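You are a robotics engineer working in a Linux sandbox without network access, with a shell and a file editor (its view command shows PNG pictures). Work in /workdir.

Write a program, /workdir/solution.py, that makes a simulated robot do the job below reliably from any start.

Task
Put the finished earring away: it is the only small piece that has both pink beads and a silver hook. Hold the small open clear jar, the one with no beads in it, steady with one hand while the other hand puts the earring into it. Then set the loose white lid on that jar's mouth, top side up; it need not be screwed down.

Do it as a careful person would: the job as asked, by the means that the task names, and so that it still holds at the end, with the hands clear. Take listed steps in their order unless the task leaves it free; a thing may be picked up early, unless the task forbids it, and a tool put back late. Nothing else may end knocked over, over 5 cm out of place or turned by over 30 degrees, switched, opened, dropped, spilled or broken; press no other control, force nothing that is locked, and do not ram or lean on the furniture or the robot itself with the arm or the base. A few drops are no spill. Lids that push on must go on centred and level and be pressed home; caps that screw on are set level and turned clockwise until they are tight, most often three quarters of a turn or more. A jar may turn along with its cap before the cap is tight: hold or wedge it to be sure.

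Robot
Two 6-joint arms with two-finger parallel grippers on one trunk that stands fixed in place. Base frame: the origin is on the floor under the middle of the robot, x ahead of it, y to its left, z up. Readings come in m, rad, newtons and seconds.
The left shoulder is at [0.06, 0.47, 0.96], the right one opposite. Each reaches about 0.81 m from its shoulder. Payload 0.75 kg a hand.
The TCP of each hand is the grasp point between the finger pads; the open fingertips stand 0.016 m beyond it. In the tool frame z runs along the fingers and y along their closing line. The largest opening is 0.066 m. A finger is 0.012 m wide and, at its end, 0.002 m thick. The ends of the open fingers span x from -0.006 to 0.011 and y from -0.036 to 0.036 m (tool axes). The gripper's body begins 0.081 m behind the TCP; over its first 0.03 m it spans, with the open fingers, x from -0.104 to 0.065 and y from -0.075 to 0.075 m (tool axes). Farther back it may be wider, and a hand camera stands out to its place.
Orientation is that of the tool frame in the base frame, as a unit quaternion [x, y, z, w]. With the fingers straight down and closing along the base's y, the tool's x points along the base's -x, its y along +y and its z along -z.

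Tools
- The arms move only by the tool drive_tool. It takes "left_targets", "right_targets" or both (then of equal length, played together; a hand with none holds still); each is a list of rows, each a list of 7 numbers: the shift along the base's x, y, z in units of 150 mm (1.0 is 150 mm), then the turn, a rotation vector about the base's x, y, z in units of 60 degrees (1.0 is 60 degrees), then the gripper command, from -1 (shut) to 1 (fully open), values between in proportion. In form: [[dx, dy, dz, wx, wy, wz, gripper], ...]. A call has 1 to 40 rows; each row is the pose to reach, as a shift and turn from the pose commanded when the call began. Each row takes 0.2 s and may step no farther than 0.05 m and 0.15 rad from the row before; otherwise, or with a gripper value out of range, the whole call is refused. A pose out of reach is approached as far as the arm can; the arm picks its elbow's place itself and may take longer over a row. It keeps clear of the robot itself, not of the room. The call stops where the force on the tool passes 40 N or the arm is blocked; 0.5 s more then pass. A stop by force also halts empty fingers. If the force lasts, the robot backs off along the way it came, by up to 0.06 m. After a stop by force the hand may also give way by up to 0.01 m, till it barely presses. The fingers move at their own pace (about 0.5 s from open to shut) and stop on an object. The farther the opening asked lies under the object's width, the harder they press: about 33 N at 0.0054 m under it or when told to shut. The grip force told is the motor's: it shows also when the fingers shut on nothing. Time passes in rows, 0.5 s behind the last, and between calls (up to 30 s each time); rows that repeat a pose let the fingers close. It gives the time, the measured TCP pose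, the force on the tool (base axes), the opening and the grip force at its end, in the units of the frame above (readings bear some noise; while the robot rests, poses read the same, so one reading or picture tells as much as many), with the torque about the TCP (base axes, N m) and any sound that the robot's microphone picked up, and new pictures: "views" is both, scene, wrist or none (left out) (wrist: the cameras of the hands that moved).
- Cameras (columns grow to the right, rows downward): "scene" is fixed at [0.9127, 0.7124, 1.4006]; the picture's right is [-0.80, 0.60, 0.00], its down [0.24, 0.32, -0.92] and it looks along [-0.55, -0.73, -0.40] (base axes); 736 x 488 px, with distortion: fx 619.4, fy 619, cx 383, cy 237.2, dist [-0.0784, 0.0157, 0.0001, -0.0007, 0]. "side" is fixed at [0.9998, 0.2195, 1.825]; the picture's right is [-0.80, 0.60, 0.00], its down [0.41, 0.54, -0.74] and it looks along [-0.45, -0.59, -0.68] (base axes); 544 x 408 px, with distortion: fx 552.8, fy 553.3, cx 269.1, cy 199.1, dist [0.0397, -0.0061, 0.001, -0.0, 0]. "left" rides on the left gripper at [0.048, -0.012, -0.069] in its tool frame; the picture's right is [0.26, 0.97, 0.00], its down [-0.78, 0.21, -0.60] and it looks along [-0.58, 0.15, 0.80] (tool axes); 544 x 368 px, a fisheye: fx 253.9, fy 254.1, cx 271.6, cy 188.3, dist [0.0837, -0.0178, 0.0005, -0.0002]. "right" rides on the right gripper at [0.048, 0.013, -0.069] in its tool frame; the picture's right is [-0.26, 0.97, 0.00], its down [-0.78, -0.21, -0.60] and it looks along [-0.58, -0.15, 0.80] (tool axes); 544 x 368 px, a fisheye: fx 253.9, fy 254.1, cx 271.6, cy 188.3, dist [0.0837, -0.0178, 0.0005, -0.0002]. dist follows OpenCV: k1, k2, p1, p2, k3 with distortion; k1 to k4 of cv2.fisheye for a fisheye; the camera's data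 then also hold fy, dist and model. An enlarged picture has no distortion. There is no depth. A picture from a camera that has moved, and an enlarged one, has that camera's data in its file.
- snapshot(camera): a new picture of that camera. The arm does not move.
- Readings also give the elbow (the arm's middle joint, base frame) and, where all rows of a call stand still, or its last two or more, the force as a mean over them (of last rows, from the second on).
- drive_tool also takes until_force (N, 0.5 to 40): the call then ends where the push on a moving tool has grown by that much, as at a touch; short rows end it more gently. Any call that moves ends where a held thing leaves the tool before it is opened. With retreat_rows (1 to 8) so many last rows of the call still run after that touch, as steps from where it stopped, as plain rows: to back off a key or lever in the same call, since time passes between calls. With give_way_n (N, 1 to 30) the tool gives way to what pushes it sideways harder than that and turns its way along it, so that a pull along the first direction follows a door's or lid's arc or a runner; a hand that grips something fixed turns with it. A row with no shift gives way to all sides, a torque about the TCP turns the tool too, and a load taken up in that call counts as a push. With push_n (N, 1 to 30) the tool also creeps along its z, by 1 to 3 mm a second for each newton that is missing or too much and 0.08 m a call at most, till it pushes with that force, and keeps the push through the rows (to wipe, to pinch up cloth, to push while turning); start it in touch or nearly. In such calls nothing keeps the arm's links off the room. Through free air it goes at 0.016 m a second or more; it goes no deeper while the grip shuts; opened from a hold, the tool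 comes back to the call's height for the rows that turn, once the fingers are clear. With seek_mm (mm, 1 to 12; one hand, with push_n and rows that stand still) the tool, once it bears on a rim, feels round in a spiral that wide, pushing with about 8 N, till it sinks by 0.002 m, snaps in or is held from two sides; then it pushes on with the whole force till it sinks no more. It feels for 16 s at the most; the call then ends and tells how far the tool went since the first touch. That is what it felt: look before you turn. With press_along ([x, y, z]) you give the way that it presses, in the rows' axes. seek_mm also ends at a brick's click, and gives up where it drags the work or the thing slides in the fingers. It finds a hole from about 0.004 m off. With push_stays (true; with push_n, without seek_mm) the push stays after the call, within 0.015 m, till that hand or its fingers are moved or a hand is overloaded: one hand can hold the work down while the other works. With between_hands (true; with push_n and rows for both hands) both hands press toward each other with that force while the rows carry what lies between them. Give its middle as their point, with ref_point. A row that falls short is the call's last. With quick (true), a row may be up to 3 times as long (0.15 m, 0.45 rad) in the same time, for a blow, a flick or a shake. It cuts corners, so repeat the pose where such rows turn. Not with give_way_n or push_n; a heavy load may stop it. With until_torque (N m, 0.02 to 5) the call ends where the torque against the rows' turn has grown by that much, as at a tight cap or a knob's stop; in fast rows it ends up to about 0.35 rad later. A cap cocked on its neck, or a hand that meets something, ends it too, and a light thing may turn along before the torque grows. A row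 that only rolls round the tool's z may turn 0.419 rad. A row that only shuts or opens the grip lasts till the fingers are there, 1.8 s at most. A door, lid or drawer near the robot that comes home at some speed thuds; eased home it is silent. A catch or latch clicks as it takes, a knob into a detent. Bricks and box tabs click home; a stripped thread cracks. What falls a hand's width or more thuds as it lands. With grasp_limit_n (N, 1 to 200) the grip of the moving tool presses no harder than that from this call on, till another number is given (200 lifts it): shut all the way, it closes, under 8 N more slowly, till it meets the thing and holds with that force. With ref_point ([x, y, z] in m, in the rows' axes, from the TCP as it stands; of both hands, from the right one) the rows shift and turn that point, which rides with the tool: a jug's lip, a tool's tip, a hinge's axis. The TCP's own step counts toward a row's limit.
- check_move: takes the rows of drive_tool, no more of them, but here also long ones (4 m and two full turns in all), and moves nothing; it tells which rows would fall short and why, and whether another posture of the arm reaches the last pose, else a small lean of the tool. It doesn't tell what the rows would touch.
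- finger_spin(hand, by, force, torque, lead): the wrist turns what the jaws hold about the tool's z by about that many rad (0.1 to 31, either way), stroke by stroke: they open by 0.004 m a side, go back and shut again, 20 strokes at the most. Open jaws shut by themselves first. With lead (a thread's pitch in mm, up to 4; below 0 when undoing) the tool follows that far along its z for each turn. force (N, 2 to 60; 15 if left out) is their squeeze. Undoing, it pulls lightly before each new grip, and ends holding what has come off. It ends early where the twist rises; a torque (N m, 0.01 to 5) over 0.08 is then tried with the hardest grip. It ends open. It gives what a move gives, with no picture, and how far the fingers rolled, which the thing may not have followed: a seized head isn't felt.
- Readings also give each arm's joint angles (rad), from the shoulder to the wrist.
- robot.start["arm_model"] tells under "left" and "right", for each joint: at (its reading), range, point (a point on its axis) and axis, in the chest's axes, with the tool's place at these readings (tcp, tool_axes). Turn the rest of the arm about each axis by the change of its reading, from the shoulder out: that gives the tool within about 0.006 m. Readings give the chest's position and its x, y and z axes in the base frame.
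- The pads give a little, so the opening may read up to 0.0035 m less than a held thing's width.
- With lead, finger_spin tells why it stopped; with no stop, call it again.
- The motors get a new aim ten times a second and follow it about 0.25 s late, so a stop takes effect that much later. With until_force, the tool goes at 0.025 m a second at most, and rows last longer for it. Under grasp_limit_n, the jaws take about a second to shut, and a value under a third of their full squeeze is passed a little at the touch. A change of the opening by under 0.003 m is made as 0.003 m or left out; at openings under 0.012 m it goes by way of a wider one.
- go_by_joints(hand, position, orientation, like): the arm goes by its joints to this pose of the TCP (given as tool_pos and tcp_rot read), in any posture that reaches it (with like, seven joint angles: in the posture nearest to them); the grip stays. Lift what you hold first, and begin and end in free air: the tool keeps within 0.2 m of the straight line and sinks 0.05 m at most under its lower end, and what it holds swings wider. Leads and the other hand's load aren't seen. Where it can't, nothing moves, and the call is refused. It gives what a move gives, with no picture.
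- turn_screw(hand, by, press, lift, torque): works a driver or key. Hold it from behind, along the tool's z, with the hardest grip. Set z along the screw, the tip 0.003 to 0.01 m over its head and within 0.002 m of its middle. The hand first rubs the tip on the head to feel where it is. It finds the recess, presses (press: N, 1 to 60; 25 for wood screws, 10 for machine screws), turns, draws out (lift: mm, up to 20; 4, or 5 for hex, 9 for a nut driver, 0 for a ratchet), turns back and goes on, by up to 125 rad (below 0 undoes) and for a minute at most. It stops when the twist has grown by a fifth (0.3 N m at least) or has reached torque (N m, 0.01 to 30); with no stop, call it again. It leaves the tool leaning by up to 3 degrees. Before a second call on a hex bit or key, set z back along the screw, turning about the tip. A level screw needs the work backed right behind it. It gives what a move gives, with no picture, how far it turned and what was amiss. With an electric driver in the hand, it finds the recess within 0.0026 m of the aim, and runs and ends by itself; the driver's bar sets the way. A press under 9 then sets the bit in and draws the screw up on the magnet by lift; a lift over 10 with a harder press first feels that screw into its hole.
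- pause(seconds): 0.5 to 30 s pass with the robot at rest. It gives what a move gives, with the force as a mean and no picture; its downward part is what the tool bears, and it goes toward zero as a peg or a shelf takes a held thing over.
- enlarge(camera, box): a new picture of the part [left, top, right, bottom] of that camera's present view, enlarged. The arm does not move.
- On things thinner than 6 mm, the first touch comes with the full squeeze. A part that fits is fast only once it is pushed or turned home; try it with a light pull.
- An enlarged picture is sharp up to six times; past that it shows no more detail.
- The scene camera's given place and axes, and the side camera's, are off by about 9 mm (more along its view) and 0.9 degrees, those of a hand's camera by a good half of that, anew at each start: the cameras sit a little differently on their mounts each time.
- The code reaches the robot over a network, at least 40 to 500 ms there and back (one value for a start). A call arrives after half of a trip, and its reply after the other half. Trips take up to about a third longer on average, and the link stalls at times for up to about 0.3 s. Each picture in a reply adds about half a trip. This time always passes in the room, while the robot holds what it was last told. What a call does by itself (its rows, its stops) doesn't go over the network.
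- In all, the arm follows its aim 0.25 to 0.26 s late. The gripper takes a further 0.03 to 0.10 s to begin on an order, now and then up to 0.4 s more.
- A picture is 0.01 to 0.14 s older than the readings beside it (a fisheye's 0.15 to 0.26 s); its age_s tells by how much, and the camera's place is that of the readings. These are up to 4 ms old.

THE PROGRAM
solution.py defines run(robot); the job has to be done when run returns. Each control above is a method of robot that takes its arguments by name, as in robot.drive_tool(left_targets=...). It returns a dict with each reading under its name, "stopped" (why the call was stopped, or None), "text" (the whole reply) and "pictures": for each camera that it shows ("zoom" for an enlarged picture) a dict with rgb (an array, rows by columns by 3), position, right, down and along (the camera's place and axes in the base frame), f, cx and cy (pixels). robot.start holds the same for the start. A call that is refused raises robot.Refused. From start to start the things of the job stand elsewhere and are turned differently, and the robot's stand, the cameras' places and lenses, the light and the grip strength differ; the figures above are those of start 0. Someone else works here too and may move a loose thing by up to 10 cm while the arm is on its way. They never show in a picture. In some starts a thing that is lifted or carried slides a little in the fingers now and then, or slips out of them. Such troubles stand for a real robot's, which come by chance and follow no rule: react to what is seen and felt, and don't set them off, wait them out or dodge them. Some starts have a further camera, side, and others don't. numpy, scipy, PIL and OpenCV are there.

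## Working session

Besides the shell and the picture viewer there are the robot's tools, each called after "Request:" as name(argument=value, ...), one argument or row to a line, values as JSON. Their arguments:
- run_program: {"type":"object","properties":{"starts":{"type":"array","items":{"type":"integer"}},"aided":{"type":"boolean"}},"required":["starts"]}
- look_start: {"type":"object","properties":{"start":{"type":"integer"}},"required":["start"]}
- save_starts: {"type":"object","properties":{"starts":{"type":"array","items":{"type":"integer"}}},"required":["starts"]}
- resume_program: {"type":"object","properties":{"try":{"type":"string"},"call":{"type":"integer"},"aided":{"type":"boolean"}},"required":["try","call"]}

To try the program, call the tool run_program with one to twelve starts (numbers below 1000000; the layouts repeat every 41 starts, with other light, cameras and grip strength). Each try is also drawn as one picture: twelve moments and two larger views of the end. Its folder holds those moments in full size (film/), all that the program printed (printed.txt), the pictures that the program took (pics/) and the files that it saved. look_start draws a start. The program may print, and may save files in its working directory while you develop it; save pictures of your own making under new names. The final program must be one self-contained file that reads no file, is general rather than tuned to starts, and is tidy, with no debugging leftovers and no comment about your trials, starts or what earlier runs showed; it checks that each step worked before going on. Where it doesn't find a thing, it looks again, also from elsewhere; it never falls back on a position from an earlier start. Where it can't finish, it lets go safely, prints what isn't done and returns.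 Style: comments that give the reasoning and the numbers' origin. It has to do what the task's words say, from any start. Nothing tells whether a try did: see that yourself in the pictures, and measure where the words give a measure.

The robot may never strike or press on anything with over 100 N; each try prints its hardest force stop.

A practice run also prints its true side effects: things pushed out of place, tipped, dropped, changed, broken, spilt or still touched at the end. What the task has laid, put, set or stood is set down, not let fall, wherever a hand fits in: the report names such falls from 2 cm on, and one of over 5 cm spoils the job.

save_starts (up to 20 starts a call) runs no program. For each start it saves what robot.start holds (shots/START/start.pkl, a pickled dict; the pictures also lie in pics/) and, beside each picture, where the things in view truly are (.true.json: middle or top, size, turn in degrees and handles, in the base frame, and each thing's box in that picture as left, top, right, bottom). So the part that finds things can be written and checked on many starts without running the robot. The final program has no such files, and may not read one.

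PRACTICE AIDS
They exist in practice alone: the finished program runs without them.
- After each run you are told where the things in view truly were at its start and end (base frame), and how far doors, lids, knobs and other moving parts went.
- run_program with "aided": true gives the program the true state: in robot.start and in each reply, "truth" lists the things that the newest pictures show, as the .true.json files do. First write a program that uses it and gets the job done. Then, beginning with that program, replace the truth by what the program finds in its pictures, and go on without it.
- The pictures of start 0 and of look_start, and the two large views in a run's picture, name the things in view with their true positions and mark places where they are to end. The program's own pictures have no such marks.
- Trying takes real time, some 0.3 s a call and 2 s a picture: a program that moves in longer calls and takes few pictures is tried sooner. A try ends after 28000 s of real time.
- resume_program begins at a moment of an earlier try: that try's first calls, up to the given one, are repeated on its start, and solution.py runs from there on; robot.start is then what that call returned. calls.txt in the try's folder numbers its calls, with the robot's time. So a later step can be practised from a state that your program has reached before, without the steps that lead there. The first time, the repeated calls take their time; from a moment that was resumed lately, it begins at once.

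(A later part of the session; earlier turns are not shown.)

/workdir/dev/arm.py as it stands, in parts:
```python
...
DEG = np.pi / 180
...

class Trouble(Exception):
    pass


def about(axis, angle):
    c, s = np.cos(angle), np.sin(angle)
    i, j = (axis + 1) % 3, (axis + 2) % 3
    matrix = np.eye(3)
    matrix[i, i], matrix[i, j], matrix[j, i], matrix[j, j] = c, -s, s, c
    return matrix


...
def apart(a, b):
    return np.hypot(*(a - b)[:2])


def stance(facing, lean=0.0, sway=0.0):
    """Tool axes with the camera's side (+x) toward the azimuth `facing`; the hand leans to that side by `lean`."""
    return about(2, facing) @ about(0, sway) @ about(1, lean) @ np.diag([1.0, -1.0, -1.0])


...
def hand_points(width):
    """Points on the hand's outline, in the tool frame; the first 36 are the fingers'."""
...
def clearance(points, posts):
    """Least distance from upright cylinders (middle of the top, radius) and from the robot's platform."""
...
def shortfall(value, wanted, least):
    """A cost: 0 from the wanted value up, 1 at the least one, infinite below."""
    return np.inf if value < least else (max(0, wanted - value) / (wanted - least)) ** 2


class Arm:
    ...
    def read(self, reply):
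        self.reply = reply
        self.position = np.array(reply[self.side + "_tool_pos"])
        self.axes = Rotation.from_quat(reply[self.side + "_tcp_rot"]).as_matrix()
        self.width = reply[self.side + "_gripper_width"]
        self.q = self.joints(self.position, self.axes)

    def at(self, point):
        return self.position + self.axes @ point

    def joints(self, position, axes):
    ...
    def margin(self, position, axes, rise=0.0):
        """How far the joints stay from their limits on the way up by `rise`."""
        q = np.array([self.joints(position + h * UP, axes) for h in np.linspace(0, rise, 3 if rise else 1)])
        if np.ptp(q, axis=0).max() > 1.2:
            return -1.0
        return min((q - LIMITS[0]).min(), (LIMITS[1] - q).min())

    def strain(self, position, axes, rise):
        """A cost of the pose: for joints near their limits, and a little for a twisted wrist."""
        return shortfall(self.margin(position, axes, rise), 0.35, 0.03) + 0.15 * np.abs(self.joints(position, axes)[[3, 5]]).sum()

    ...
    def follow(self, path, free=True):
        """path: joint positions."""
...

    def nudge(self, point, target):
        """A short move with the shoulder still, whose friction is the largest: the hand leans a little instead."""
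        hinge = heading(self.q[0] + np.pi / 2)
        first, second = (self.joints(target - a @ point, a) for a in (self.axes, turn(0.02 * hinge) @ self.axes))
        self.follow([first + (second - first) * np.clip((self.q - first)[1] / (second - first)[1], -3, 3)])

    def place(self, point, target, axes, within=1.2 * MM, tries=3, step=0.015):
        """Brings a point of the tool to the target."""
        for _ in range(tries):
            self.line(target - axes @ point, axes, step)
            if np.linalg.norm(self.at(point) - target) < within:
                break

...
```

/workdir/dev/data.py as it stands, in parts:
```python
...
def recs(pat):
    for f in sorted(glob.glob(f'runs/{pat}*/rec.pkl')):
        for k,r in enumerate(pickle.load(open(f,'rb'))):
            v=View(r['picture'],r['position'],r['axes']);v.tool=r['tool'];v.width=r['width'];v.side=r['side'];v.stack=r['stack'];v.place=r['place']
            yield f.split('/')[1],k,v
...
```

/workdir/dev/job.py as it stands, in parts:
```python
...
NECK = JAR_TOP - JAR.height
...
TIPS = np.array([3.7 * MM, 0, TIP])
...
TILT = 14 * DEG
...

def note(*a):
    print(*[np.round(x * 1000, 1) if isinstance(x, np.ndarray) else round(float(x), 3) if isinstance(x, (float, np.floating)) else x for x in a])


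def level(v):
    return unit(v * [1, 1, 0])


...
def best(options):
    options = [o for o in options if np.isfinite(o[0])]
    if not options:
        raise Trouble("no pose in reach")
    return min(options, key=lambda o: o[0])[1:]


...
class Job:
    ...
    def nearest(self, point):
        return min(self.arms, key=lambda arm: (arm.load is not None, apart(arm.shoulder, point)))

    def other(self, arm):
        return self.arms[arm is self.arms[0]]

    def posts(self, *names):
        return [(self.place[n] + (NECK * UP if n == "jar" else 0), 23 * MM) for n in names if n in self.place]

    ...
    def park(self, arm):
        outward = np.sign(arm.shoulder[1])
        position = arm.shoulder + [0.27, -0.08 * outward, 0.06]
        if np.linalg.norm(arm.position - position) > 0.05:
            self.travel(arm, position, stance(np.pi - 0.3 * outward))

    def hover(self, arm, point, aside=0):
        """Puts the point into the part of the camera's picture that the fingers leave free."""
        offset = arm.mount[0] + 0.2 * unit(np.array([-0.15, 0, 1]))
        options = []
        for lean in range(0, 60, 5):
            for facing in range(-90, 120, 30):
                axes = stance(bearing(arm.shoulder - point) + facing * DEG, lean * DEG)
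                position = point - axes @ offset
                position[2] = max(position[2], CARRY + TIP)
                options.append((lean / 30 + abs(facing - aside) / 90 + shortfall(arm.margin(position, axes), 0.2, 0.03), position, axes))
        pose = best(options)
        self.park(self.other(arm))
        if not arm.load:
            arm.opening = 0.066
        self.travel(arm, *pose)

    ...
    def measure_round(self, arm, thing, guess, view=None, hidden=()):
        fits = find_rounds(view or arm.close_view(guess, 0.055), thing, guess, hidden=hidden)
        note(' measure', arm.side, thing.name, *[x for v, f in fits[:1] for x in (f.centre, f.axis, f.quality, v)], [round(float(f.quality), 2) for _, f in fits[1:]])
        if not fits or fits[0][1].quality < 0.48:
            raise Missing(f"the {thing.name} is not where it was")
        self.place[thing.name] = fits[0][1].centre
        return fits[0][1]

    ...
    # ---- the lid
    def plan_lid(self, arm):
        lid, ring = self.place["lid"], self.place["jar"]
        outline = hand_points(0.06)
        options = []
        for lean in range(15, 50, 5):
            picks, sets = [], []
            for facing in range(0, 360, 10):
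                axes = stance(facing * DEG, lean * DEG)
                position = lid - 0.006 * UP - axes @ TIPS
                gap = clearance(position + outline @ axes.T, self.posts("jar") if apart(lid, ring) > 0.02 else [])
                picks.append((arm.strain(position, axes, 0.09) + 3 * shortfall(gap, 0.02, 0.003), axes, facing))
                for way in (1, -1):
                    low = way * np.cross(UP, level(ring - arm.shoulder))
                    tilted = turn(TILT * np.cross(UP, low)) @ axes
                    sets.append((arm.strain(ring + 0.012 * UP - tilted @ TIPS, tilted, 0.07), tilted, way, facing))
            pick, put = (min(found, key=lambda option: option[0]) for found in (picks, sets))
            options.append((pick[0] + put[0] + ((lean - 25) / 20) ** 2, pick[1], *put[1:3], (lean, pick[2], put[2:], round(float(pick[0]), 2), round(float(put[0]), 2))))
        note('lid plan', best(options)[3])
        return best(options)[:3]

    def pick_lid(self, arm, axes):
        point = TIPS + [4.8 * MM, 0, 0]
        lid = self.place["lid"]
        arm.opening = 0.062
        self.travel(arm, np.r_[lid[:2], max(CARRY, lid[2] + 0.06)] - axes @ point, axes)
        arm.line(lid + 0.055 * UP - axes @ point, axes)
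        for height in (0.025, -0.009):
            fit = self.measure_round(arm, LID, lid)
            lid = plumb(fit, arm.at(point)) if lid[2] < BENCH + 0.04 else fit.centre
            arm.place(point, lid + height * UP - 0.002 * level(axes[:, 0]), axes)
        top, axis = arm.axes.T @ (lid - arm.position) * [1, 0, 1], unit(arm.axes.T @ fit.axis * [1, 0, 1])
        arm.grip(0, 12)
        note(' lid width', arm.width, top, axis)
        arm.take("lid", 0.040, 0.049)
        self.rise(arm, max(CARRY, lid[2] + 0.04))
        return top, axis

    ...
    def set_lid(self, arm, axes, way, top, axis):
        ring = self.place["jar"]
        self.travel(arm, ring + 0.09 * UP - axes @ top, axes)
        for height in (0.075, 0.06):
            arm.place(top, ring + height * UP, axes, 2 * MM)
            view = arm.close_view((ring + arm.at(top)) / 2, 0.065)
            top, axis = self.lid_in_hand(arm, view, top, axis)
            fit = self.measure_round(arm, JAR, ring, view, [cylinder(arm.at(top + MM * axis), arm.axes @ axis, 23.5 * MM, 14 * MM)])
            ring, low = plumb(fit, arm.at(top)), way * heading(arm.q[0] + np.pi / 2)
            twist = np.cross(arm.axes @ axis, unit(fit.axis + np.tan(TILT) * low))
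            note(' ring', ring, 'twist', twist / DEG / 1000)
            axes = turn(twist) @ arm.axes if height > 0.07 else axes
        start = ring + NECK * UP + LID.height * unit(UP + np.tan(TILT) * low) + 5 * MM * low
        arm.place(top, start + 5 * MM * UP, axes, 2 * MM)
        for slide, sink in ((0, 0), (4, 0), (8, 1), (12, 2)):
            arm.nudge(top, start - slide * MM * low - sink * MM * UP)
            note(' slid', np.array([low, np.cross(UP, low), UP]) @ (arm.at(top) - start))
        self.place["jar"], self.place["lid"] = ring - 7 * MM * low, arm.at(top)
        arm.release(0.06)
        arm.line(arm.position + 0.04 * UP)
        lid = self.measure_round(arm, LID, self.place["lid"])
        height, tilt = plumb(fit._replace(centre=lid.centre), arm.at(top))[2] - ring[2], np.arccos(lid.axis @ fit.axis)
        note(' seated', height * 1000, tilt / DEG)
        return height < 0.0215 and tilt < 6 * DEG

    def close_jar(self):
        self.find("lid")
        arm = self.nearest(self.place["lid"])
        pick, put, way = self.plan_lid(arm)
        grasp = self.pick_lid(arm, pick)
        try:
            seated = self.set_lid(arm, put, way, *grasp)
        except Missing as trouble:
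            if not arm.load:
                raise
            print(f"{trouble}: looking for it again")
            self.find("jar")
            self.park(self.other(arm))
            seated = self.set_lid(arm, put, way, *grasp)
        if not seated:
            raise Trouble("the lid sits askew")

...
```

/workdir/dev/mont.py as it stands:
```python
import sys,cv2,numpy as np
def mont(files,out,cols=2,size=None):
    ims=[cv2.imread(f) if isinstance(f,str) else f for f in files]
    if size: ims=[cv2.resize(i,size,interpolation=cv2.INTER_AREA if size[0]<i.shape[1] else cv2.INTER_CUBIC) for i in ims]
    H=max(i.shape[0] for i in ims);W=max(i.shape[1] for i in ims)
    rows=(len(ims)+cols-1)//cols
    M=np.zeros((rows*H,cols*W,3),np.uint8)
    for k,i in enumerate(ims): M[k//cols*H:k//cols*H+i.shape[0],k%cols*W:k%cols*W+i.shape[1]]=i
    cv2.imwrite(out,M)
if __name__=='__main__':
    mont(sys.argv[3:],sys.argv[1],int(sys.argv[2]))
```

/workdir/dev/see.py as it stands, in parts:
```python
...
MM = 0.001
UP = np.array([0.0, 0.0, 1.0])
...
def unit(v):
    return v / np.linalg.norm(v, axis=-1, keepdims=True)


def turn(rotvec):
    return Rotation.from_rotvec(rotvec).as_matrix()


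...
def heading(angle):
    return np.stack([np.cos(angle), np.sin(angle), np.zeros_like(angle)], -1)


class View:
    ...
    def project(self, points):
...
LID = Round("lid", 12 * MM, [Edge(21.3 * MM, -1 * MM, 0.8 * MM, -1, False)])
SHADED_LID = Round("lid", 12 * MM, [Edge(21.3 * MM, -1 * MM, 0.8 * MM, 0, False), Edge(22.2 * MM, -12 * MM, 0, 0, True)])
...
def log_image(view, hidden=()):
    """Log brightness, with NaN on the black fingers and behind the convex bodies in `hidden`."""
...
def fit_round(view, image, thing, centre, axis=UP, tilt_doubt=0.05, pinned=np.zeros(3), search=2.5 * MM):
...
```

```bash
cd /workdir; python - <<'EOF'
s=open('dev/arm.py').read()
old=s[s.index("    def nudge"):s.index("    def place")]
new='''    def nudge(self, point, target, within=1.1 * MM):
        """Short moves with the shoulder still, whose friction is the largest: the hand leans a little instead."""
        for _ in range(5):
            hinge = heading(self.q[0] + np.pi / 2)
            first, second = (self.joints(target - a @ point, a) for a in (self.axes, turn(0.02 * hinge) @ self.axes))
            self.follow([first + (second - first) * np.clip((self.q - first)[1] / (second - first)[1], -3, 3)])
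            note(' nudge', about(2, -self.q[0]) @ (self.at(point) - target))
            if np.linalg.norm((self.at(point) - target) * [0.6, 0.6, 1]) < within:
                break

    def sweep(self, point, distance):
        """A slow move to the side by the first joint alone, which keeps the height exactly."""
        angle = distance / apart(self.at(point), self.shoulder)
        self.follow([self.q + [part * angle, 0, 0, 0, 0, 0] for part in np.linspace(0.2, 1, 5)])

'''
s=s.replace(old,new)
s=s.replace('''class Trouble(Exception):''','''def note(*a):
    with open('notes.txt', 'a') as f:
        print(*[np.round(x * 1000, 1) if isinstance(x, np.ndarray) else round(float(x), 3) if isinstance(x, (float, np.floating)) else x for x in a], file=f)


class Trouble(Exception):''')
open('dev/arm.py','w').write(s)
s=open('dev/job.py').read()
old=s[s.index("def note("):s.index("def level")]
s=s.replace(old,'')
old=s[s.index("        start = ring + NECK * UP + LID.height"):s.index('''        self.place["jar"], self.place["lid"] = ring''')]
new='''        start = ring + (NECK + 0.5 * MM) * UP + LID.height * unit(UP + np.tan(TILT) * low) + 5 * MM * low
        arm.place(top, start + 5 * MM * UP, axes, 2 * MM)
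        arm.nudge(top, start)
        arm.sweep(top, -way * (6.5 * MM + (arm.at(top) - start) @ low + 5 * MM))
        note(' slid', np.array([low, np.cross(UP, low), UP]) @ (arm.at(top) - start))
'''
s=s.replace(old,new)
s=s.replace("quality < 0.48:","quality < 0.6:")
old=s[s.index("    def plan_lid"):s.index("    def pick_lid")]
new='''    def plan_lid(self):
        lid, ring = self.place["lid"], self.place["jar"]
        outline = hand_points(0.06)
        options = []
        for arm, lean in product(self.arms, range(15, 55, 5)):
            picks, sets = [], []
            for facing in range(0, 360, 10):
                axes = stance(facing * DEG, lean * DEG)
                position = lid - 0.006 * UP - axes @ TIPS
                gap = clearance(position + outline @ axes.T, self.posts("jar") if apart(lid, ring) > 0.02 else [])
                picks.append((arm.strain(position, axes, 0.09) + 3 * shortfall(gap, 0.02, 0.003), axes, facing))
                for way in (1, -1):
                    low = way * np.cross(UP, level(ring - arm.shoulder))
                    tilted = turn(TILT * np.cross(UP, low)) @ axes
                    sets.append((arm.strain(ring + 0.012 * UP - tilted @ TIPS, tilted, 0.07), tilted, way, facing))
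            pick, put = (min(found, key=lambda option: option[0]) for found in (picks, sets))
            options.append((pick[0] + 2 * put[0] + ((lean - 25) / 20) ** 2, arm, pick[1], *put[1:3], (arm.side, lean, pick[2], put[2:], round(float(pick[0]), 2), round(float(put[0]), 2))))
        note('lid plan', best(options)[4])
        return best(options)[:4]

'''
s=s.replace(old,new)
s=s.replace('''        arm = self.nearest(self.place["lid"])
        pick, put, way = self.plan_lid(arm)
''','''        arm, pick, put, way = self.plan_lid()
        self.park(self.other(arm))
''')
s=s.replace('''            if not arm.load:
                raise
''','''            if not arm.load:
                raise
''')
open('dev/job.py','w').write(s)
s=open('dev/arm.py').read()
s=s.replace('''        q = np.array([self.joints(position + h * UP, axes) for h in np.linspace(0, rise, 3 if rise else 1)])
        if np.ptp''','''        q = np.array([self.joints(position + h * UP, axes) for h in np.linspace(0, rise, 3 if rise else 1)])
        if np.ptp''')
open('dev/arm.py','w').write(s)
EOF
cat > dev/rep.py <<'EOF'
import sys,glob,re,os
for d in sorted(glob.glob(f'runs/{sys.argv[1]}*')):
    print('==',d)
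    pat=sys.argv[2] if len(sys.argv)>2 else '.'
    if os.path.exists(d+'/notes.txt'):
        for l in open(d+'/notes.txt'):
            if re.search(pat,l) and (len(sys.argv)>2 or 'observe' not in l): print(l.rstrip()[:170])
EOF
sed -i 's/print(f"{trouble}: \(.*\)")/print(f"{trouble}: \1"); note("!!", trouble)/' dev/job.py; grep -n '!!' dev/job.py
```

```text
323:            print(f"{trouble}: looking for the jar again"); note("!!", trouble)
420:            print(f"{trouble}: looking for it again"); note("!!", trouble)
447:                print(f"{trouble}: letting go"); note("!!", trouble)
```

Request:
run_program(
  starts=[22,27,30,4],
)

```text
start 22: the program ran to its end; ended at 251 s after 118 calls; force stops 0; side effects: jar spare/cap was dropped, not set down; picture: runs/033_start22/film.png
truly, at the start (base frame, m): spare bead jar middle [0.475, -0.089, 0.789], turned 51.0 degrees; bead earring middle [0.406, -0.151, 0.761], turned -164.0 degrees; jar lid middle [0.43, 0.17, 0.766], turned -90.0 degrees; bead drop middle [0.4, -0.136, 0.763], turned to -60.6 degrees (shut -125.0, open 125.0); round-nose pliers handle middle [0.532, -0.055, 0.766], turned to -0.0 degrees (shut 0.0, open 15.0); round-nose pliers middle [0.557, -0.052, 0.766], turned -90.0 degrees; sorting dish middle [0.6, -0.2, 0.772], turned -90.0 degrees
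truly, at the end (base frame, m): spare bead jar middle [0.473, -0.092, 0.789], turned 51.0 degrees; jar lid middle [0.539, -0.092, 0.772], turned -144.0 degrees; sponge middle [0.58, -0.48, 0.776]; sorting dish middle [0.58, 0.38, 0.772], turned -90.0 degrees; brass bangle middle [0.62, -0.37, 0.762], turned -90.0 degrees; bead drop middle [0.46, -0.097, 0.767], turned to -124.8 degrees (shut -125.0, open 125.0); sorting dish middle [0.6, -0.2, 0.772], turned -90.0 degrees; water jug middle [0.63, -0.625, 0.832], turned -70.0 degrees; steel bangle middle [0.65, -0.285, 0.762], turned -90.0 degrees; sorting dish middle [0.66, 0.47, 0.772], turned -90.0 degrees
truly, parts that move: bead drop turns from -125 (shut) to 125 (open) degrees: -60.6 at the start, -125 to -14 on the way, -124.8 at the end; round-nose pliers handle turns from 0 (shut) to 15 (open) degrees: -0 at the start, -0 to -0 on the way, -0 at the end; flat-nose pliers handle turns from 0 (shut) to 24 (open) degrees: -0 at the start, -0 to -0 on the way, -0 at the end; cleaner time key slides from 0 (shut) to 2 (open) mm: -0 at the start, -0 to -0 on the way, -0 at the end
the left hand cannot reach [-0.99055398  0.19528774  0.13062399  0.29728512  1.08272026  0.07751325]: letting go
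the left hand cannot reach [-0.99176173  0.13958749  0.          0.28849833  1.17683651  0.0990034 ]: letting go
the left hand cannot reach [-0.99239161  0.17723233  0.0749229   0.29373466  1.14330369  0.0898461 ]: letting go
the lid is not where it was: letting go
Not done: the earring is in the jar, but the lid is not seated on it.

start 27: the program ran to its end; ended at 257 s after 120 calls; force stops 1, the hardest at 40 N; side effects: jar spare/cap was dropped, not set down; picture: runs/033_start27/film.png
truly, at the start (base frame, m): spare bead jar middle [0.483, -0.119, 0.789], turned -6.0 degrees; bead earring middle [0.476, -0.173, 0.761], turned 93.0 degrees; jar lid middle [0.43, 0.07, 0.766], turned -90.0 degrees; bead drop middle [0.491, -0.17, 0.763], turned to -60.6 degrees (shut -125.0, open 125.0); head pin middle [0.568, 0.164, 0.761], turned 160.0 degrees; head pin middle [0.572, 0.164, 0.761], turned 164.0 degrees; head pin middle [0.576, 0.163, 0.761], turned 169.0 degrees; head pin middle [0.581, 0.163, 0.761], turned 174.0 degrees; head pin middle [0.585, 0.166, 0.761], turned 178.0 degrees; head pin middle [0.589, 0.163, 0.761], turned -178.0 degrees; round-nose pliers handle middle [0.532, -0.155, 0.766], turned to -0.0 degrees (shut 0.0, open 15.0); bead link middle [0.622, 0.013, 0.763], turned 66.0 degrees; round-nose pliers middle [0.557, -0.152, 0.766], turned -90.0 degrees; sorting dish middle [0.58, 0.28, 0.772], turned -90.0 degrees; sorting dish middle [0.6, -0.3, 0.772], turned -90.0 degrees
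truly, at the end (base frame, m): spare bead jar middle [0.481, -0.119, 0.789], turned -5.0 degrees; bead earring middle [0.478, -0.123, 0.765], turned 124.0 degrees; jar lid middle [0.558, -0.16, 0.778], turned -139.0 degrees; kitchen scale tare button middle [0.524, 0.515, 0.779], slid to -0.0 (shut 0.0, open 0.002); sorting dish middle [0.6, -0.3, 0.772], turned -90.0 degrees; sorting dish middle [0.58, 0.28, 0.772], turned -90.0 degrees; bead drop middle [0.471, -0.128, 0.767], turned to -121.6 degrees (shut -125.0, open 125.0); brass bangle middle [0.62, -0.47, 0.762], turned -90.0 degrees; sponge middle [0.58, -0.58, 0.776]; round-nose pliers handle middle [0.532, -0.155, 0.766], turned to -0.0 degrees (shut 0.0, open 15.0); steel bangle middle [0.65, -0.385, 0.762], turned -90.0 degrees; round-nose pliers middle [0.557, -0.152, 0.766], turned -90.0 degrees; kitchen scale middle [0.61, 0.57, 0.769], turned -90.0 degrees; sorting dish middle [0.66, 0.37, 0.772], turned -90.0 degrees; head pin middle [0.568, 0.164, 0.761], turned 160.0 degrees; head pin middle [0.572, 0.164, 0.761], turned 164.0 degrees
truly, parts that move: bead drop turns from -125 (shut) to 125 (open) degrees: -60.6 at the start, -121.8 to -7.4 on the way, -121.6 at the end; round-nose pliers handle turns from 0 (shut) to 15 (open) degrees: -0 at the start, -0 to -0 on the way, -0 at the end; flat-nose pliers handle turns from 0 (shut) to 24 (open) degrees: -0 at the start, -0 to -0 on the way, -0 at the end; kitchen scale tare button slides from 0 (shut) to 2 (open) mm: -0 at the start, -0 to -0 on the way, -0 at the end; hook eye turns from 0 (shut) to 70 (open) degrees: -0 at the start, -0 to -0 on the way, -0 at the end; hook eye turns from 0 (shut) to 70 (open) degrees: -0 at the start, -0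 to -0 on the way, -0 at the end; hook eye turns from 0 (shut) to 70 (open) degrees: -0 at the start, -0 to -0 on the way, -0 at the end; cleaner time key slides from 0 (shut) to 2 (open) mm: -0 at the start, -0 to -0 on the way, -0 at the end
the right hand was stopped: stopped in row 5 (right hand): the held thing left the tool; the commanded pose is now the measured one: letting go
the lid is not where it was: letting go
the lid is not where it was: letting go
the right hand was stopped: stopped in row 3 (right hand): the force on the tool passed its limit at 40 N (the readings are from after the stop); the commanded pose is now the measured one: letting go
Not done: the earring is in the jar, but the lid is not seated on it.

start 30: the program ran to its end; ended at 241 s after 119 calls; force stops 0; side effects: jar spare/cap was dropped, not set down; picture: runs/033_start30/film.png
truly, at the start (base frame, m): spare bead jar middle [0.381, -0.13, 0.789], turned -156.0 degrees; bead earring middle [0.437, -0.177, 0.761], turned -177.0 degrees; jar lid middle [0.38, 0.07, 0.766], turned -90.0 degrees; bead drop middle [0.434, -0.162, 0.763], turned to -60.6 degrees (shut -125.0, open 125.0); round-nose pliers handle middle [0.482, -0.155, 0.766], turned to -0.0 degrees (shut 0.0, open 15.0); round-nose pliers middle [0.507, -0.152, 0.766], turned -90.0 degrees; sorting dish middle [0.55, -0.3, 0.772], turned -90.0 degrees; sorting dish middle [0.53, 0.28, 0.772], turned -90.0 degrees; steel bangle middle [0.6, -0.385, 0.762], turned -90.0 degrees; brass bangle middle [0.57, -0.47, 0.762], turned -90.0 degrees
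truly, at the end (base frame, m): spare bead jar middle [0.382, -0.13, 0.789], turned -156.0 degrees; bead earring middle [0.383, -0.125, 0.765], turned -157.0 degrees; jar lid middle [0.447, -0.088, 0.766], turned 31.0 degrees; kitchen scale tare button middle [0.474, 0.515, 0.779], slid to -0.0 (shut 0.0, open 0.002); sorting dish middle [0.53, 0.28, 0.772], turned -90.0 degrees; sorting dish middle [0.55, -0.3, 0.772], turned -90.0 degrees; brass bangle middle [0.57, -0.47, 0.762], turned -90.0 degrees; sponge middle [0.53, -0.58, 0.776]; bead drop middle [0.381, -0.116, 0.767], turned to -121.9 degrees (shut -125.0, open 125.0); sorting dish middle [0.61, 0.37, 0.772], turned -90.0 degrees; steel bangle middle [0.6, -0.385, 0.762], turned -90.0 degrees; round-nose pliers handle middle [0.482, -0.155, 0.766], turned to -0.0 degrees (shut 0.0, open 15.0); kitchen scale middle [0.56, 0.57, 0.769], turned -90.0 degrees; round-nose pliers middle [0.507, -0.152, 0.766], turned -90.0 degrees; head pin middle [0.518, 0.164, 0.761], turned 160.0 degrees; head pin middle [0.522, 0.164, 0.761], turned 164.0 degrees
truly, parts that move: bead drop turns from -125 (shut) to 125 (open) degrees: -60.6 at the start, -125 to -7.2 on the way, -121.9 at the end; round-nose pliers handle turns from 0 (shut) to 15 (open) degrees: -0 at the start, -0 to -0 on the way, -0 at the end; flat-nose pliers handle turns from 0 (shut) to 24 (open) degrees: -0 at the start, -0 to -0 on the way, -0 at the end; kitchen scale tare button slides from 0 (shut) to 2 (open) mm: -0 at the start, -0 to -0 on the way, -0 at the end; hook eye turns from 0 (shut) to 70 (open) degrees: -0 at the start, -0 to -0 on the way, -0 at the end
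the right hand was stopped: stopped in row 2 (right hand): the held thing left the tool; the commanded pose is now the measured one: letting go

start 4: the program ran to its end; ended at 422 s after 186 calls; force stops 2, the hardest at 40 N; side effects: earring drop is still touched; picture: runs/033_start4/film.png
truly, at the start (base frame, m): spare bead jar middle [0.348, -0.017, 0.789], turned -85.0 degrees; bead earring middle [0.41, -0.003, 0.761], turned -180.0 degrees; jar lid middle [0.38, 0.22, 0.766], turned -90.0 degrees; bead drop middle [0.408, 0.013, 0.763], turned to -60.6 degrees (shut -125.0, open 125.0); round-nose pliers handle middle [0.482, -0.005, 0.766], turned to -0.0 degrees (shut 0.0, open 15.0); round-nose pliers middle [0.507, -0.001, 0.766], turned -90.0 degrees; sorting dish middle [0.55, -0.15, 0.772], turned -90.0 degrees; bead link middle [0.572, 0.163, 0.763], turned 66.0 degrees
truly, at the end (base frame, m): spare bead jar middle [0.391, 0.047, 0.789], turned -98.0 degrees; bead earring middle [0.322, 0.395, 1.007], turned 76.0 degrees; jar lid middle [0.38, 0.22, 0.766], turned -90.0 degrees; bead drop middle [0.33, 0.396, 1.02], turned to -13.5 degrees (shut -125.0, open 125.0); sponge middle [0.53, -0.43, 0.776]; sorting dish middle [0.53, 0.43, 0.772], turned -90.0 degrees; brass bangle middle [0.57, -0.32, 0.762], turned -90.0 degrees; water jug middle [0.58, -0.575, 0.832], turned -70.0 degrees; spacer bead middle [0.503, 0.222, 0.762], turned -4.0 degrees; ear hook middle [0.542, 0.255, 0.761], turned -35.0 degrees; spacer bead middle [0.504, 0.213, 0.762], turned 156.0 degrees; spacer bead middle [0.517, 0.225, 0.762], turned -5.0 degrees; kinked eye pin middle [0.579, 0.288, 0.76], turned -10.0 degrees;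 kinked eye pin middle [0.584, 0.282, 0.76], turned -168.0 degrees; steel bangle middle [0.6, -0.235, 0.762], turned -90.0 degrees; kitchen scale tare button middle [0.474, 0.665, 0.779], slid to -0.0 (shut 0.0, open 0.002)
truly, parts that move: bead drop turns from -125 (shut) to 125 (open) degrees: -60.6 at the start, -65.7 to 58.7 on the way, -13.5 at the end; round-nose pliers handle turns from 0 (shut) to 15 (open) degrees: -0 at the start, -0 to -0 on the way, -0 at the end; flat-nose pliers handle turns from 0 (shut) to 24 (open) degrees: -0 at the start, -0 to -0 on the way, -0 at the end; kitchen scale tare button slides from 0 (shut) to 2 (open) mm: -0 at the start, -0 to -0 on the way, -0 at the end; hook eye turns from 0 (shut) to 70 (open) degrees: -0 at the start, -0 to -0 on the way, -0 at the end; hook eye turns from 0 (shut) to 70 (open) degrees: -0 at the start, -0 to -0 on the way, -0 at the end; hook eye turns from 0 (shut) to 70 (open) degrees: -0 at the start, -0 to -0 on the way, -0 at the end; hook eye turns from 0 (shut) to 70 (open) degrees: -0 at the start, -0 to -0 on the way, -0 at the end
the jar is not where it was: letting go
the jar is not where it was: letting go
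the earring was not found: letting go
the jar is not where it was: letting go
Not done: the earring is not in the jar, and the lid is not on.
```

```bash
cd /workdir; for s in 22 27 30; do echo "=== $s"; python dev/rep.py 033_start$s | sed -n '/^pink/,$p' | head -42; done
```

```text
=== 22
pink 0.0 4.912
 measure left lid [429.6 197.9 773.7] [ 14.6  85.5 996.2] 0.989 0.778 [0.97, 0.94, 0.94]
lid plan ('left', 35, 50, (-1, 120), 0.43, 0.23)
 measure left lid [420.3 178.6 767.9] [  5.2 -43.9 999. ] 0.967 0.716 [0.97, 0.97, 0.97]
 measure left lid [423.2 174.1 768.4] [  6.  -35.4 999.4] 0.944 0.667 [0.94, 0.94, 0.94]
 lid width 0.044 [ 5.5 -0.   8.1] [-590.1    0.  -807.3]
 in hand [5.9 0.1 6.6] [-595.     0.  -803.7] [0.62, 0.35, 0.64, 0.62, 0.62]
 measure left jar [485.9 -74.1 798.9] [ -30.1 -142.5  989.3] 0.95 0.385 [0.94, 0.94, 0.95]
 ring [483.1 -87.3 797.3] twist [ 6.  -2.5  0.7]
 in hand [6.4 0.1 5.8] [-600.1    2.4 -799.9] [0.65, 0.49, 0.62, 0.69, 0.61]
 measure left jar [487.6 -79.8 800.5] [ -34.8 -136.6  990. ] 0.905 0.473 [0.94, 0.57, 0.55]
 ring [485.6 -87.7 799.8] twist [-0.5 -0.4 -0.2]
 nudge [0.8 0.2 5.4]
 nudge [-0.5 -0.2  1.3]
 nudge [0.1 0.8 2.2]
 nudge [1.3 0.1 3.6]
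 nudge [1.7 0.1 3.5]
 slid [-12.2   1.8   4.3]
!! the left hand cannot reach [-0.99055398  0.19528774  0.13062399  0.29728512  1.08272026  0.07751325]
!! the left hand cannot reach [-0.99176173  0.13958749  0.          0.28849833  1.17683651  0.0990034 ]
!! the left hand cannot reach [-0.99239161  0.17723233  0.0749229   0.29373466  1.14330369  0.0898461 ]
 measure right lid [534.5 -91.5 786.3] [  69.9 -110.   991.5] 0.909 0.468 [0.3]
lid plan ('right', 25, 180, (-1, 210), 0.22, 0.04)
 measure right lid [533.9 -90.  764.8] [148.1  24.7 988.7] 0.413 0.132 [0.35, 0.33]
!! the lid is not where it was
=== 27
pink 0.0 3.622
 measure left lid [431.9  74.  775.2] [-70.4  11.3 997.5] 0.967 0.774 [0.96, 0.94, 0.94]
lid plan ('right', 25, 240, (1, 230), 0.27, 0.06)
 measure right lid [429.8  65.1 773.3] [ 50.5   7.1 998.7] 0.933 0.588 [0.94, 0.79, 0.82]
 measure right lid [430.2  64.6 772.8] [ 48.6   4.4 998.8] 0.922 0.644 [0.89, 0.92, 0.71]
 lid width 0.044 [ 9.3 -0.   8.8] [-453.8   -0.  -891.1]
 in hand [ 8.6  0.1 11.2] [-449.5   -0.  -893.3] [0.68, 0.45, 0.43, 0.68, 0.69]
 measure right jar [ 481.6 -124.4  806.6] [ 50.6   7.7 998.7] 0.93 0.434 [0.92, 0.91, 0.93]
 ring [ 485.5 -123.8  806.6] twist [ 1.6  1.1 -0. ]
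!! the right hand was stopped: stopped in row 5 (right hand): the held thing left the tool; the commanded pose is now the measured one
 measure left lid [460.7  69.4 784.6] [-41.7  -1.1 999.1] 0.36 0.034 [0.32, 0.32, 0.24]
 measure right lid [ 563.5 -159.1  748.2] [   2.4 -417.1  908.9] 0.722 0.536 [0.61]
lid plan ('right', 25, 270, (1, 230), 0.42, 0.06)
 measure right lid [ 559.5 -135.9  751.3] [-191.5  219.5  956.6] 0.656 0.474 [0.62, 0.58, 0.5]
 measure right lid [ 566.5 -142.3  750.1] [-174.8   91.5  980.4] 0.511 0.375 [0.5, 0.47, 0.47]
!! the lid is not where it was
 measure right lid [ 563.7 -161.8  750.1] [  26.5 -333.6  942.3] 0.733 0.539 [0.63, 0.62]
lid plan ('right', 25, 270, (1, 230), 0.4, 0.06)
 measure right lid [ 560.9 -129.8  747.2] [-205.9  151.   966.9] 0.544 0.385 [0.5, 0.5, 0.42]
!! the lid is not where it was
 measure right lid [ 561.5 -159.4  747.2] [  47.  -345.8  937.1] 0.589 0.432 [0.56]
 measure right lid []
 measure right lid []
 measure right lid [ 597.4 -298.   770.4] [ -9.9 127.5 991.8] 0.397 0.193 [0.34, 0.34, 0.32]
!! the right hand was stopped: stopped in row 3 (right hand): the force on the tool passed its limit at 40 N (the readings are from after the stop); the commanded pose is
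=== 30
pink 0.0 7.34
 measure left lid [378.9  71.4 775.8] [  8.8  20.2 999.8] 0.978 0.764 [0.97, 0.94, 0.94]
lid plan ('right', 20, 240, (-1, 210), 0.07, 0.05)
 measure right lid [386.7  66.9 768.1] [-81.7  73.9 993.9] 0.922 0.691 [0.92, 0.92, 0.81]
 measure right lid [382.3  69.5 766.7] [-97.7  77.6 992.2] 0.922 0.648 [0.92, 0.92, 0.92]
 lid width 0.044 [7.4 0.  7.3] [-360.4    0.  -932.8]
 in hand [9.3 0.  7.4] [-358.3    0.6 -933.6] [0.49, 0.49, 0.47, 0.49, 0.42]
 measure right jar [ 383.4 -134.6  800.3] [-28.  108.2 993.7] 0.713 0.218 [0.7, 0.69, 0.69]
 ring [ 381.5 -127.   800.4] twist [-4.6 -3.2  0.4]
 in hand [12.4  0.  10.4] [-115.5    0.8 -993.3] [0.52, 0.53, 0.4, 0.49, 0.5]
 measure right jar [ 385.4 -133.7  801.9] [-30.  109.6 993.5] 0.778 0.254 [0.77, 0.76, 0.76]
 ring [ 383.7 -127.7  801.5] twist [-7.4 12.6  1.9]
 nudge [0.6 0.1 0.7]
 slid [-11.8   0.5   0.8]
 measure right lid [ 385.5 -134.7  804.2] [-74.1  61.7 995.3] 0.973 0.377 [0.98, 0.79, 0.55]
 seated 1.805 3.732
```

```bash
cd /workdir; cat > dev/t15.py <<'EOF'
from data import *
from job import *
from mont import mont
import time,sys
ims=[]
for pat in sys.argv[1:]:
  for run,k,v in recs(pat):
    if v.stack[0]=='close_view' and ('set_lid' in v.stack):
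        im=v.rgb.astype(np.uint8)[...,::-1].copy()
        cv2.putText(im,f'{run} {k}',(4,24),0,0.8,(0,0,255),2)
        ims.append(cv2.resize(im,(500,500),interpolation=cv2.INTER_AREA))
mont(ims,'v/a.png',3)
EOF
python dev/t15.py 033_start27 033_start30 033_start22 032_start2/; grep -n "" runs/033_start27/calls.txt | sed -n 88,104p | cut -c1-200
```

```text
88:88 190.7 s drive_tool
89:89 192.2 s drive_tool
90:90 192.3 s enlarge
91:91 194.3 s drive_tool
92:92 195.3 s drive_tool
93:93 197.4 s drive_tool
94:94 200.8 s drive_tool
95:95 200.9 s snapshot
96:96 202.6 s enlarge
97:97 207.8 s drive_tool
98:98 209.9 s drive_tool
99:99 210.0 s enlarge
100:100 212.4 s drive_tool
101:101 213.4 s drive_tool
102:102 215.3 s drive_tool
103:103 219.0 s drive_tool
104:104 219.1 s snapshot
```

View /workdir/v/a.png

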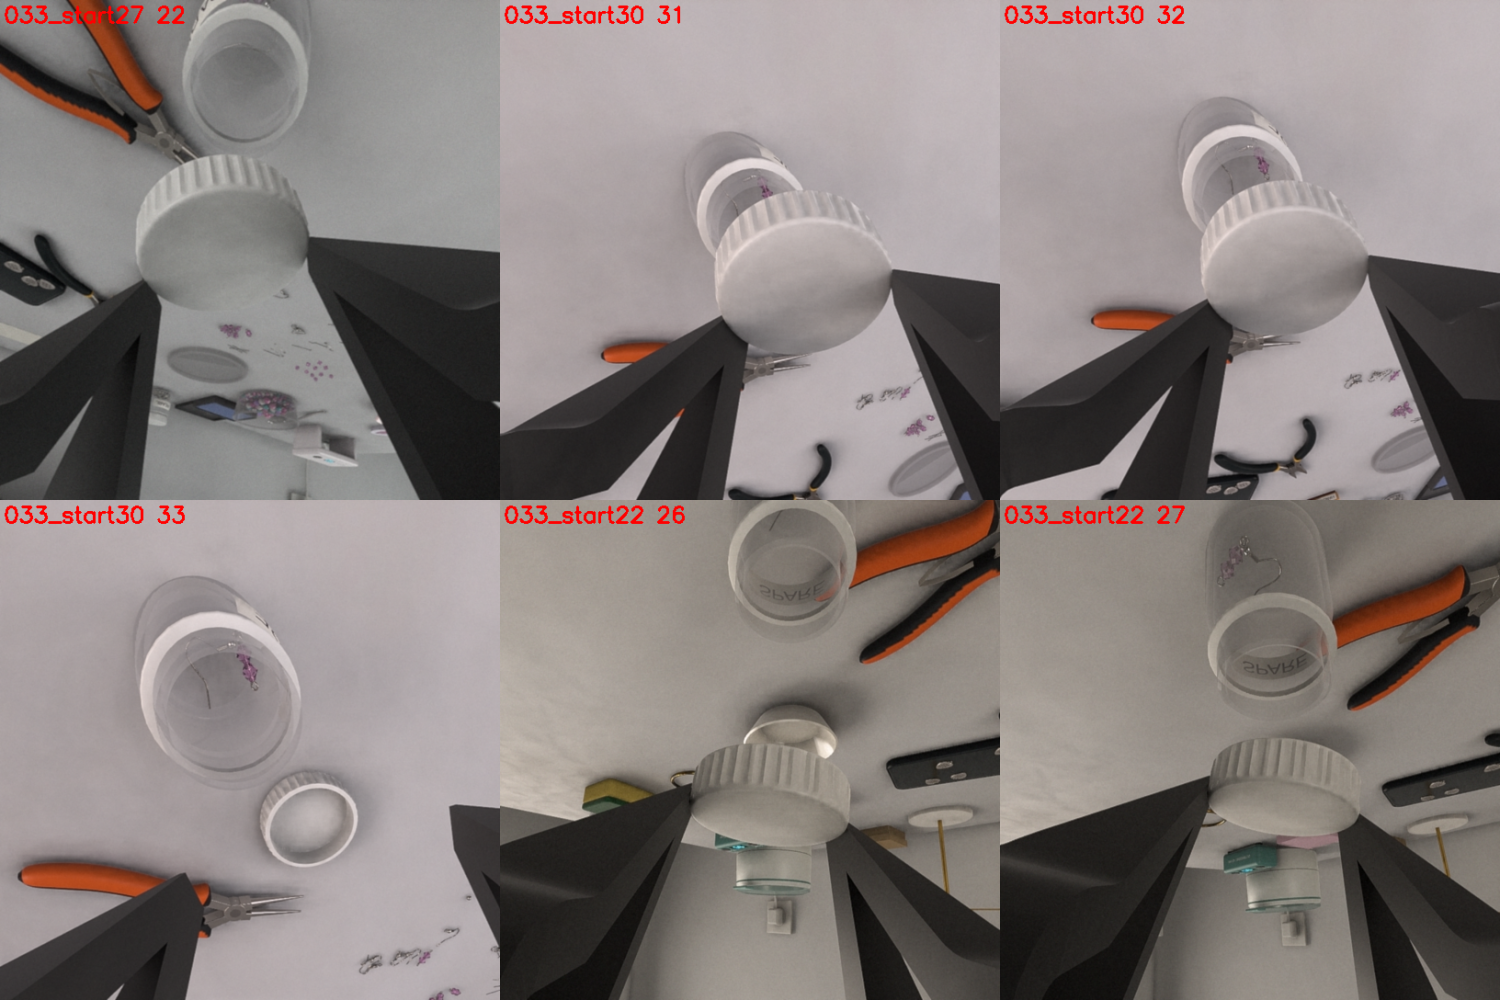

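```bash
cd /workdir; cat > dev/t16.py <<'EOF'
from data import *
from job import *
from mont import mont
import time,sys
C={('033_start30',31):([9.3,0,7.4],-0.358),('033_start30',32):([12.4,0,10.4],-0.115),('033_start27',22):([8.6,0,11.2],-0.45),('033_start22',27):([6.4,0,5.8],-0.6),('032_start2',26):([5.5,0,8.3],-0.433)}
ims=[]
for pat in ('033','032_start2/'):
  for run,k,v in recs(pat.rstrip('/')):
    if (run,k) in C:
        top,a=C[run,k];p,R=v.tool
        image=log_image(v)
        F=fit_round(v,image,SHADED_LID,p+R@(np.array(top)*MM),R@np.array([a,0,-np.sqrt(1-a*a)]),0.1,R[:,1])
        print(run,k,R.T@(F.centre-p),R.T@F.axis,F.quality,v.rgb.shape)
        c=v.project(F.centre-0.004*F.axis);h=v.f[0]*0.03/np.linalg.norm(F.centre-v.position)
        S=640/(2*h);M=np.array([[S,0,320-S*c[0]],[0,S,320-S*c[1]]])
        g=cv2.warpAffine(v.grey,M,(640,640),flags=cv2.INTER_CUBIC);lo,hi=np.percentile(g[200:440,150:490],[1,99]);g=np.clip((g-lo+15)/(hi-lo+30),0,1)*255
        im=cv2.cvtColor(g.astype(np.uint8),cv2.COLOR_GRAY2BGR)
        for q,a,m in zip(*F.debug):
            cv2.circle(im,tuple(int(x) for x in M@np.r_[np.nan_to_num(q),1]),2,(0,255,0) if a>0.5 else (0,0,255),-1)
            cv2.circle(im,tuple(int(x) for x in M@np.r_[m,1]),1,(255,0,0),-1)
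        cv2.putText(im,f'{run} {k}',(4,24),0,0.8,(0,0,255),2)
        ims.append(im)
mont(ims,'v/a.png',3)
EOF
python dev/t16.py
```

```text
033_start22 27 [ 0.0066 -0.      0.0055] [-0.6022  0.0021 -0.7984] 0.6 (544, 544, 3)
033_start27 22 [0.0086 0.0001 0.0112] [-0.4495  0.     -0.8933] 0.6921327517626383 (544, 544, 3)
033_start30 31 [ 0.0093 -0.      0.0075] [-0.3579  0.0006 -0.9338] 0.4774774774774775 (544, 544, 3)
033_start30 32 [0.0124 0.     0.0105] [-0.1142  0.0002 -0.9935] 0.4843531597405427 (544, 544, 3)
032_start2 26 [ 0.0055 -0.      0.0083] [-0.4317  0.0003 -0.902 ] 0.8163265306122449 (544, 544, 3)
```

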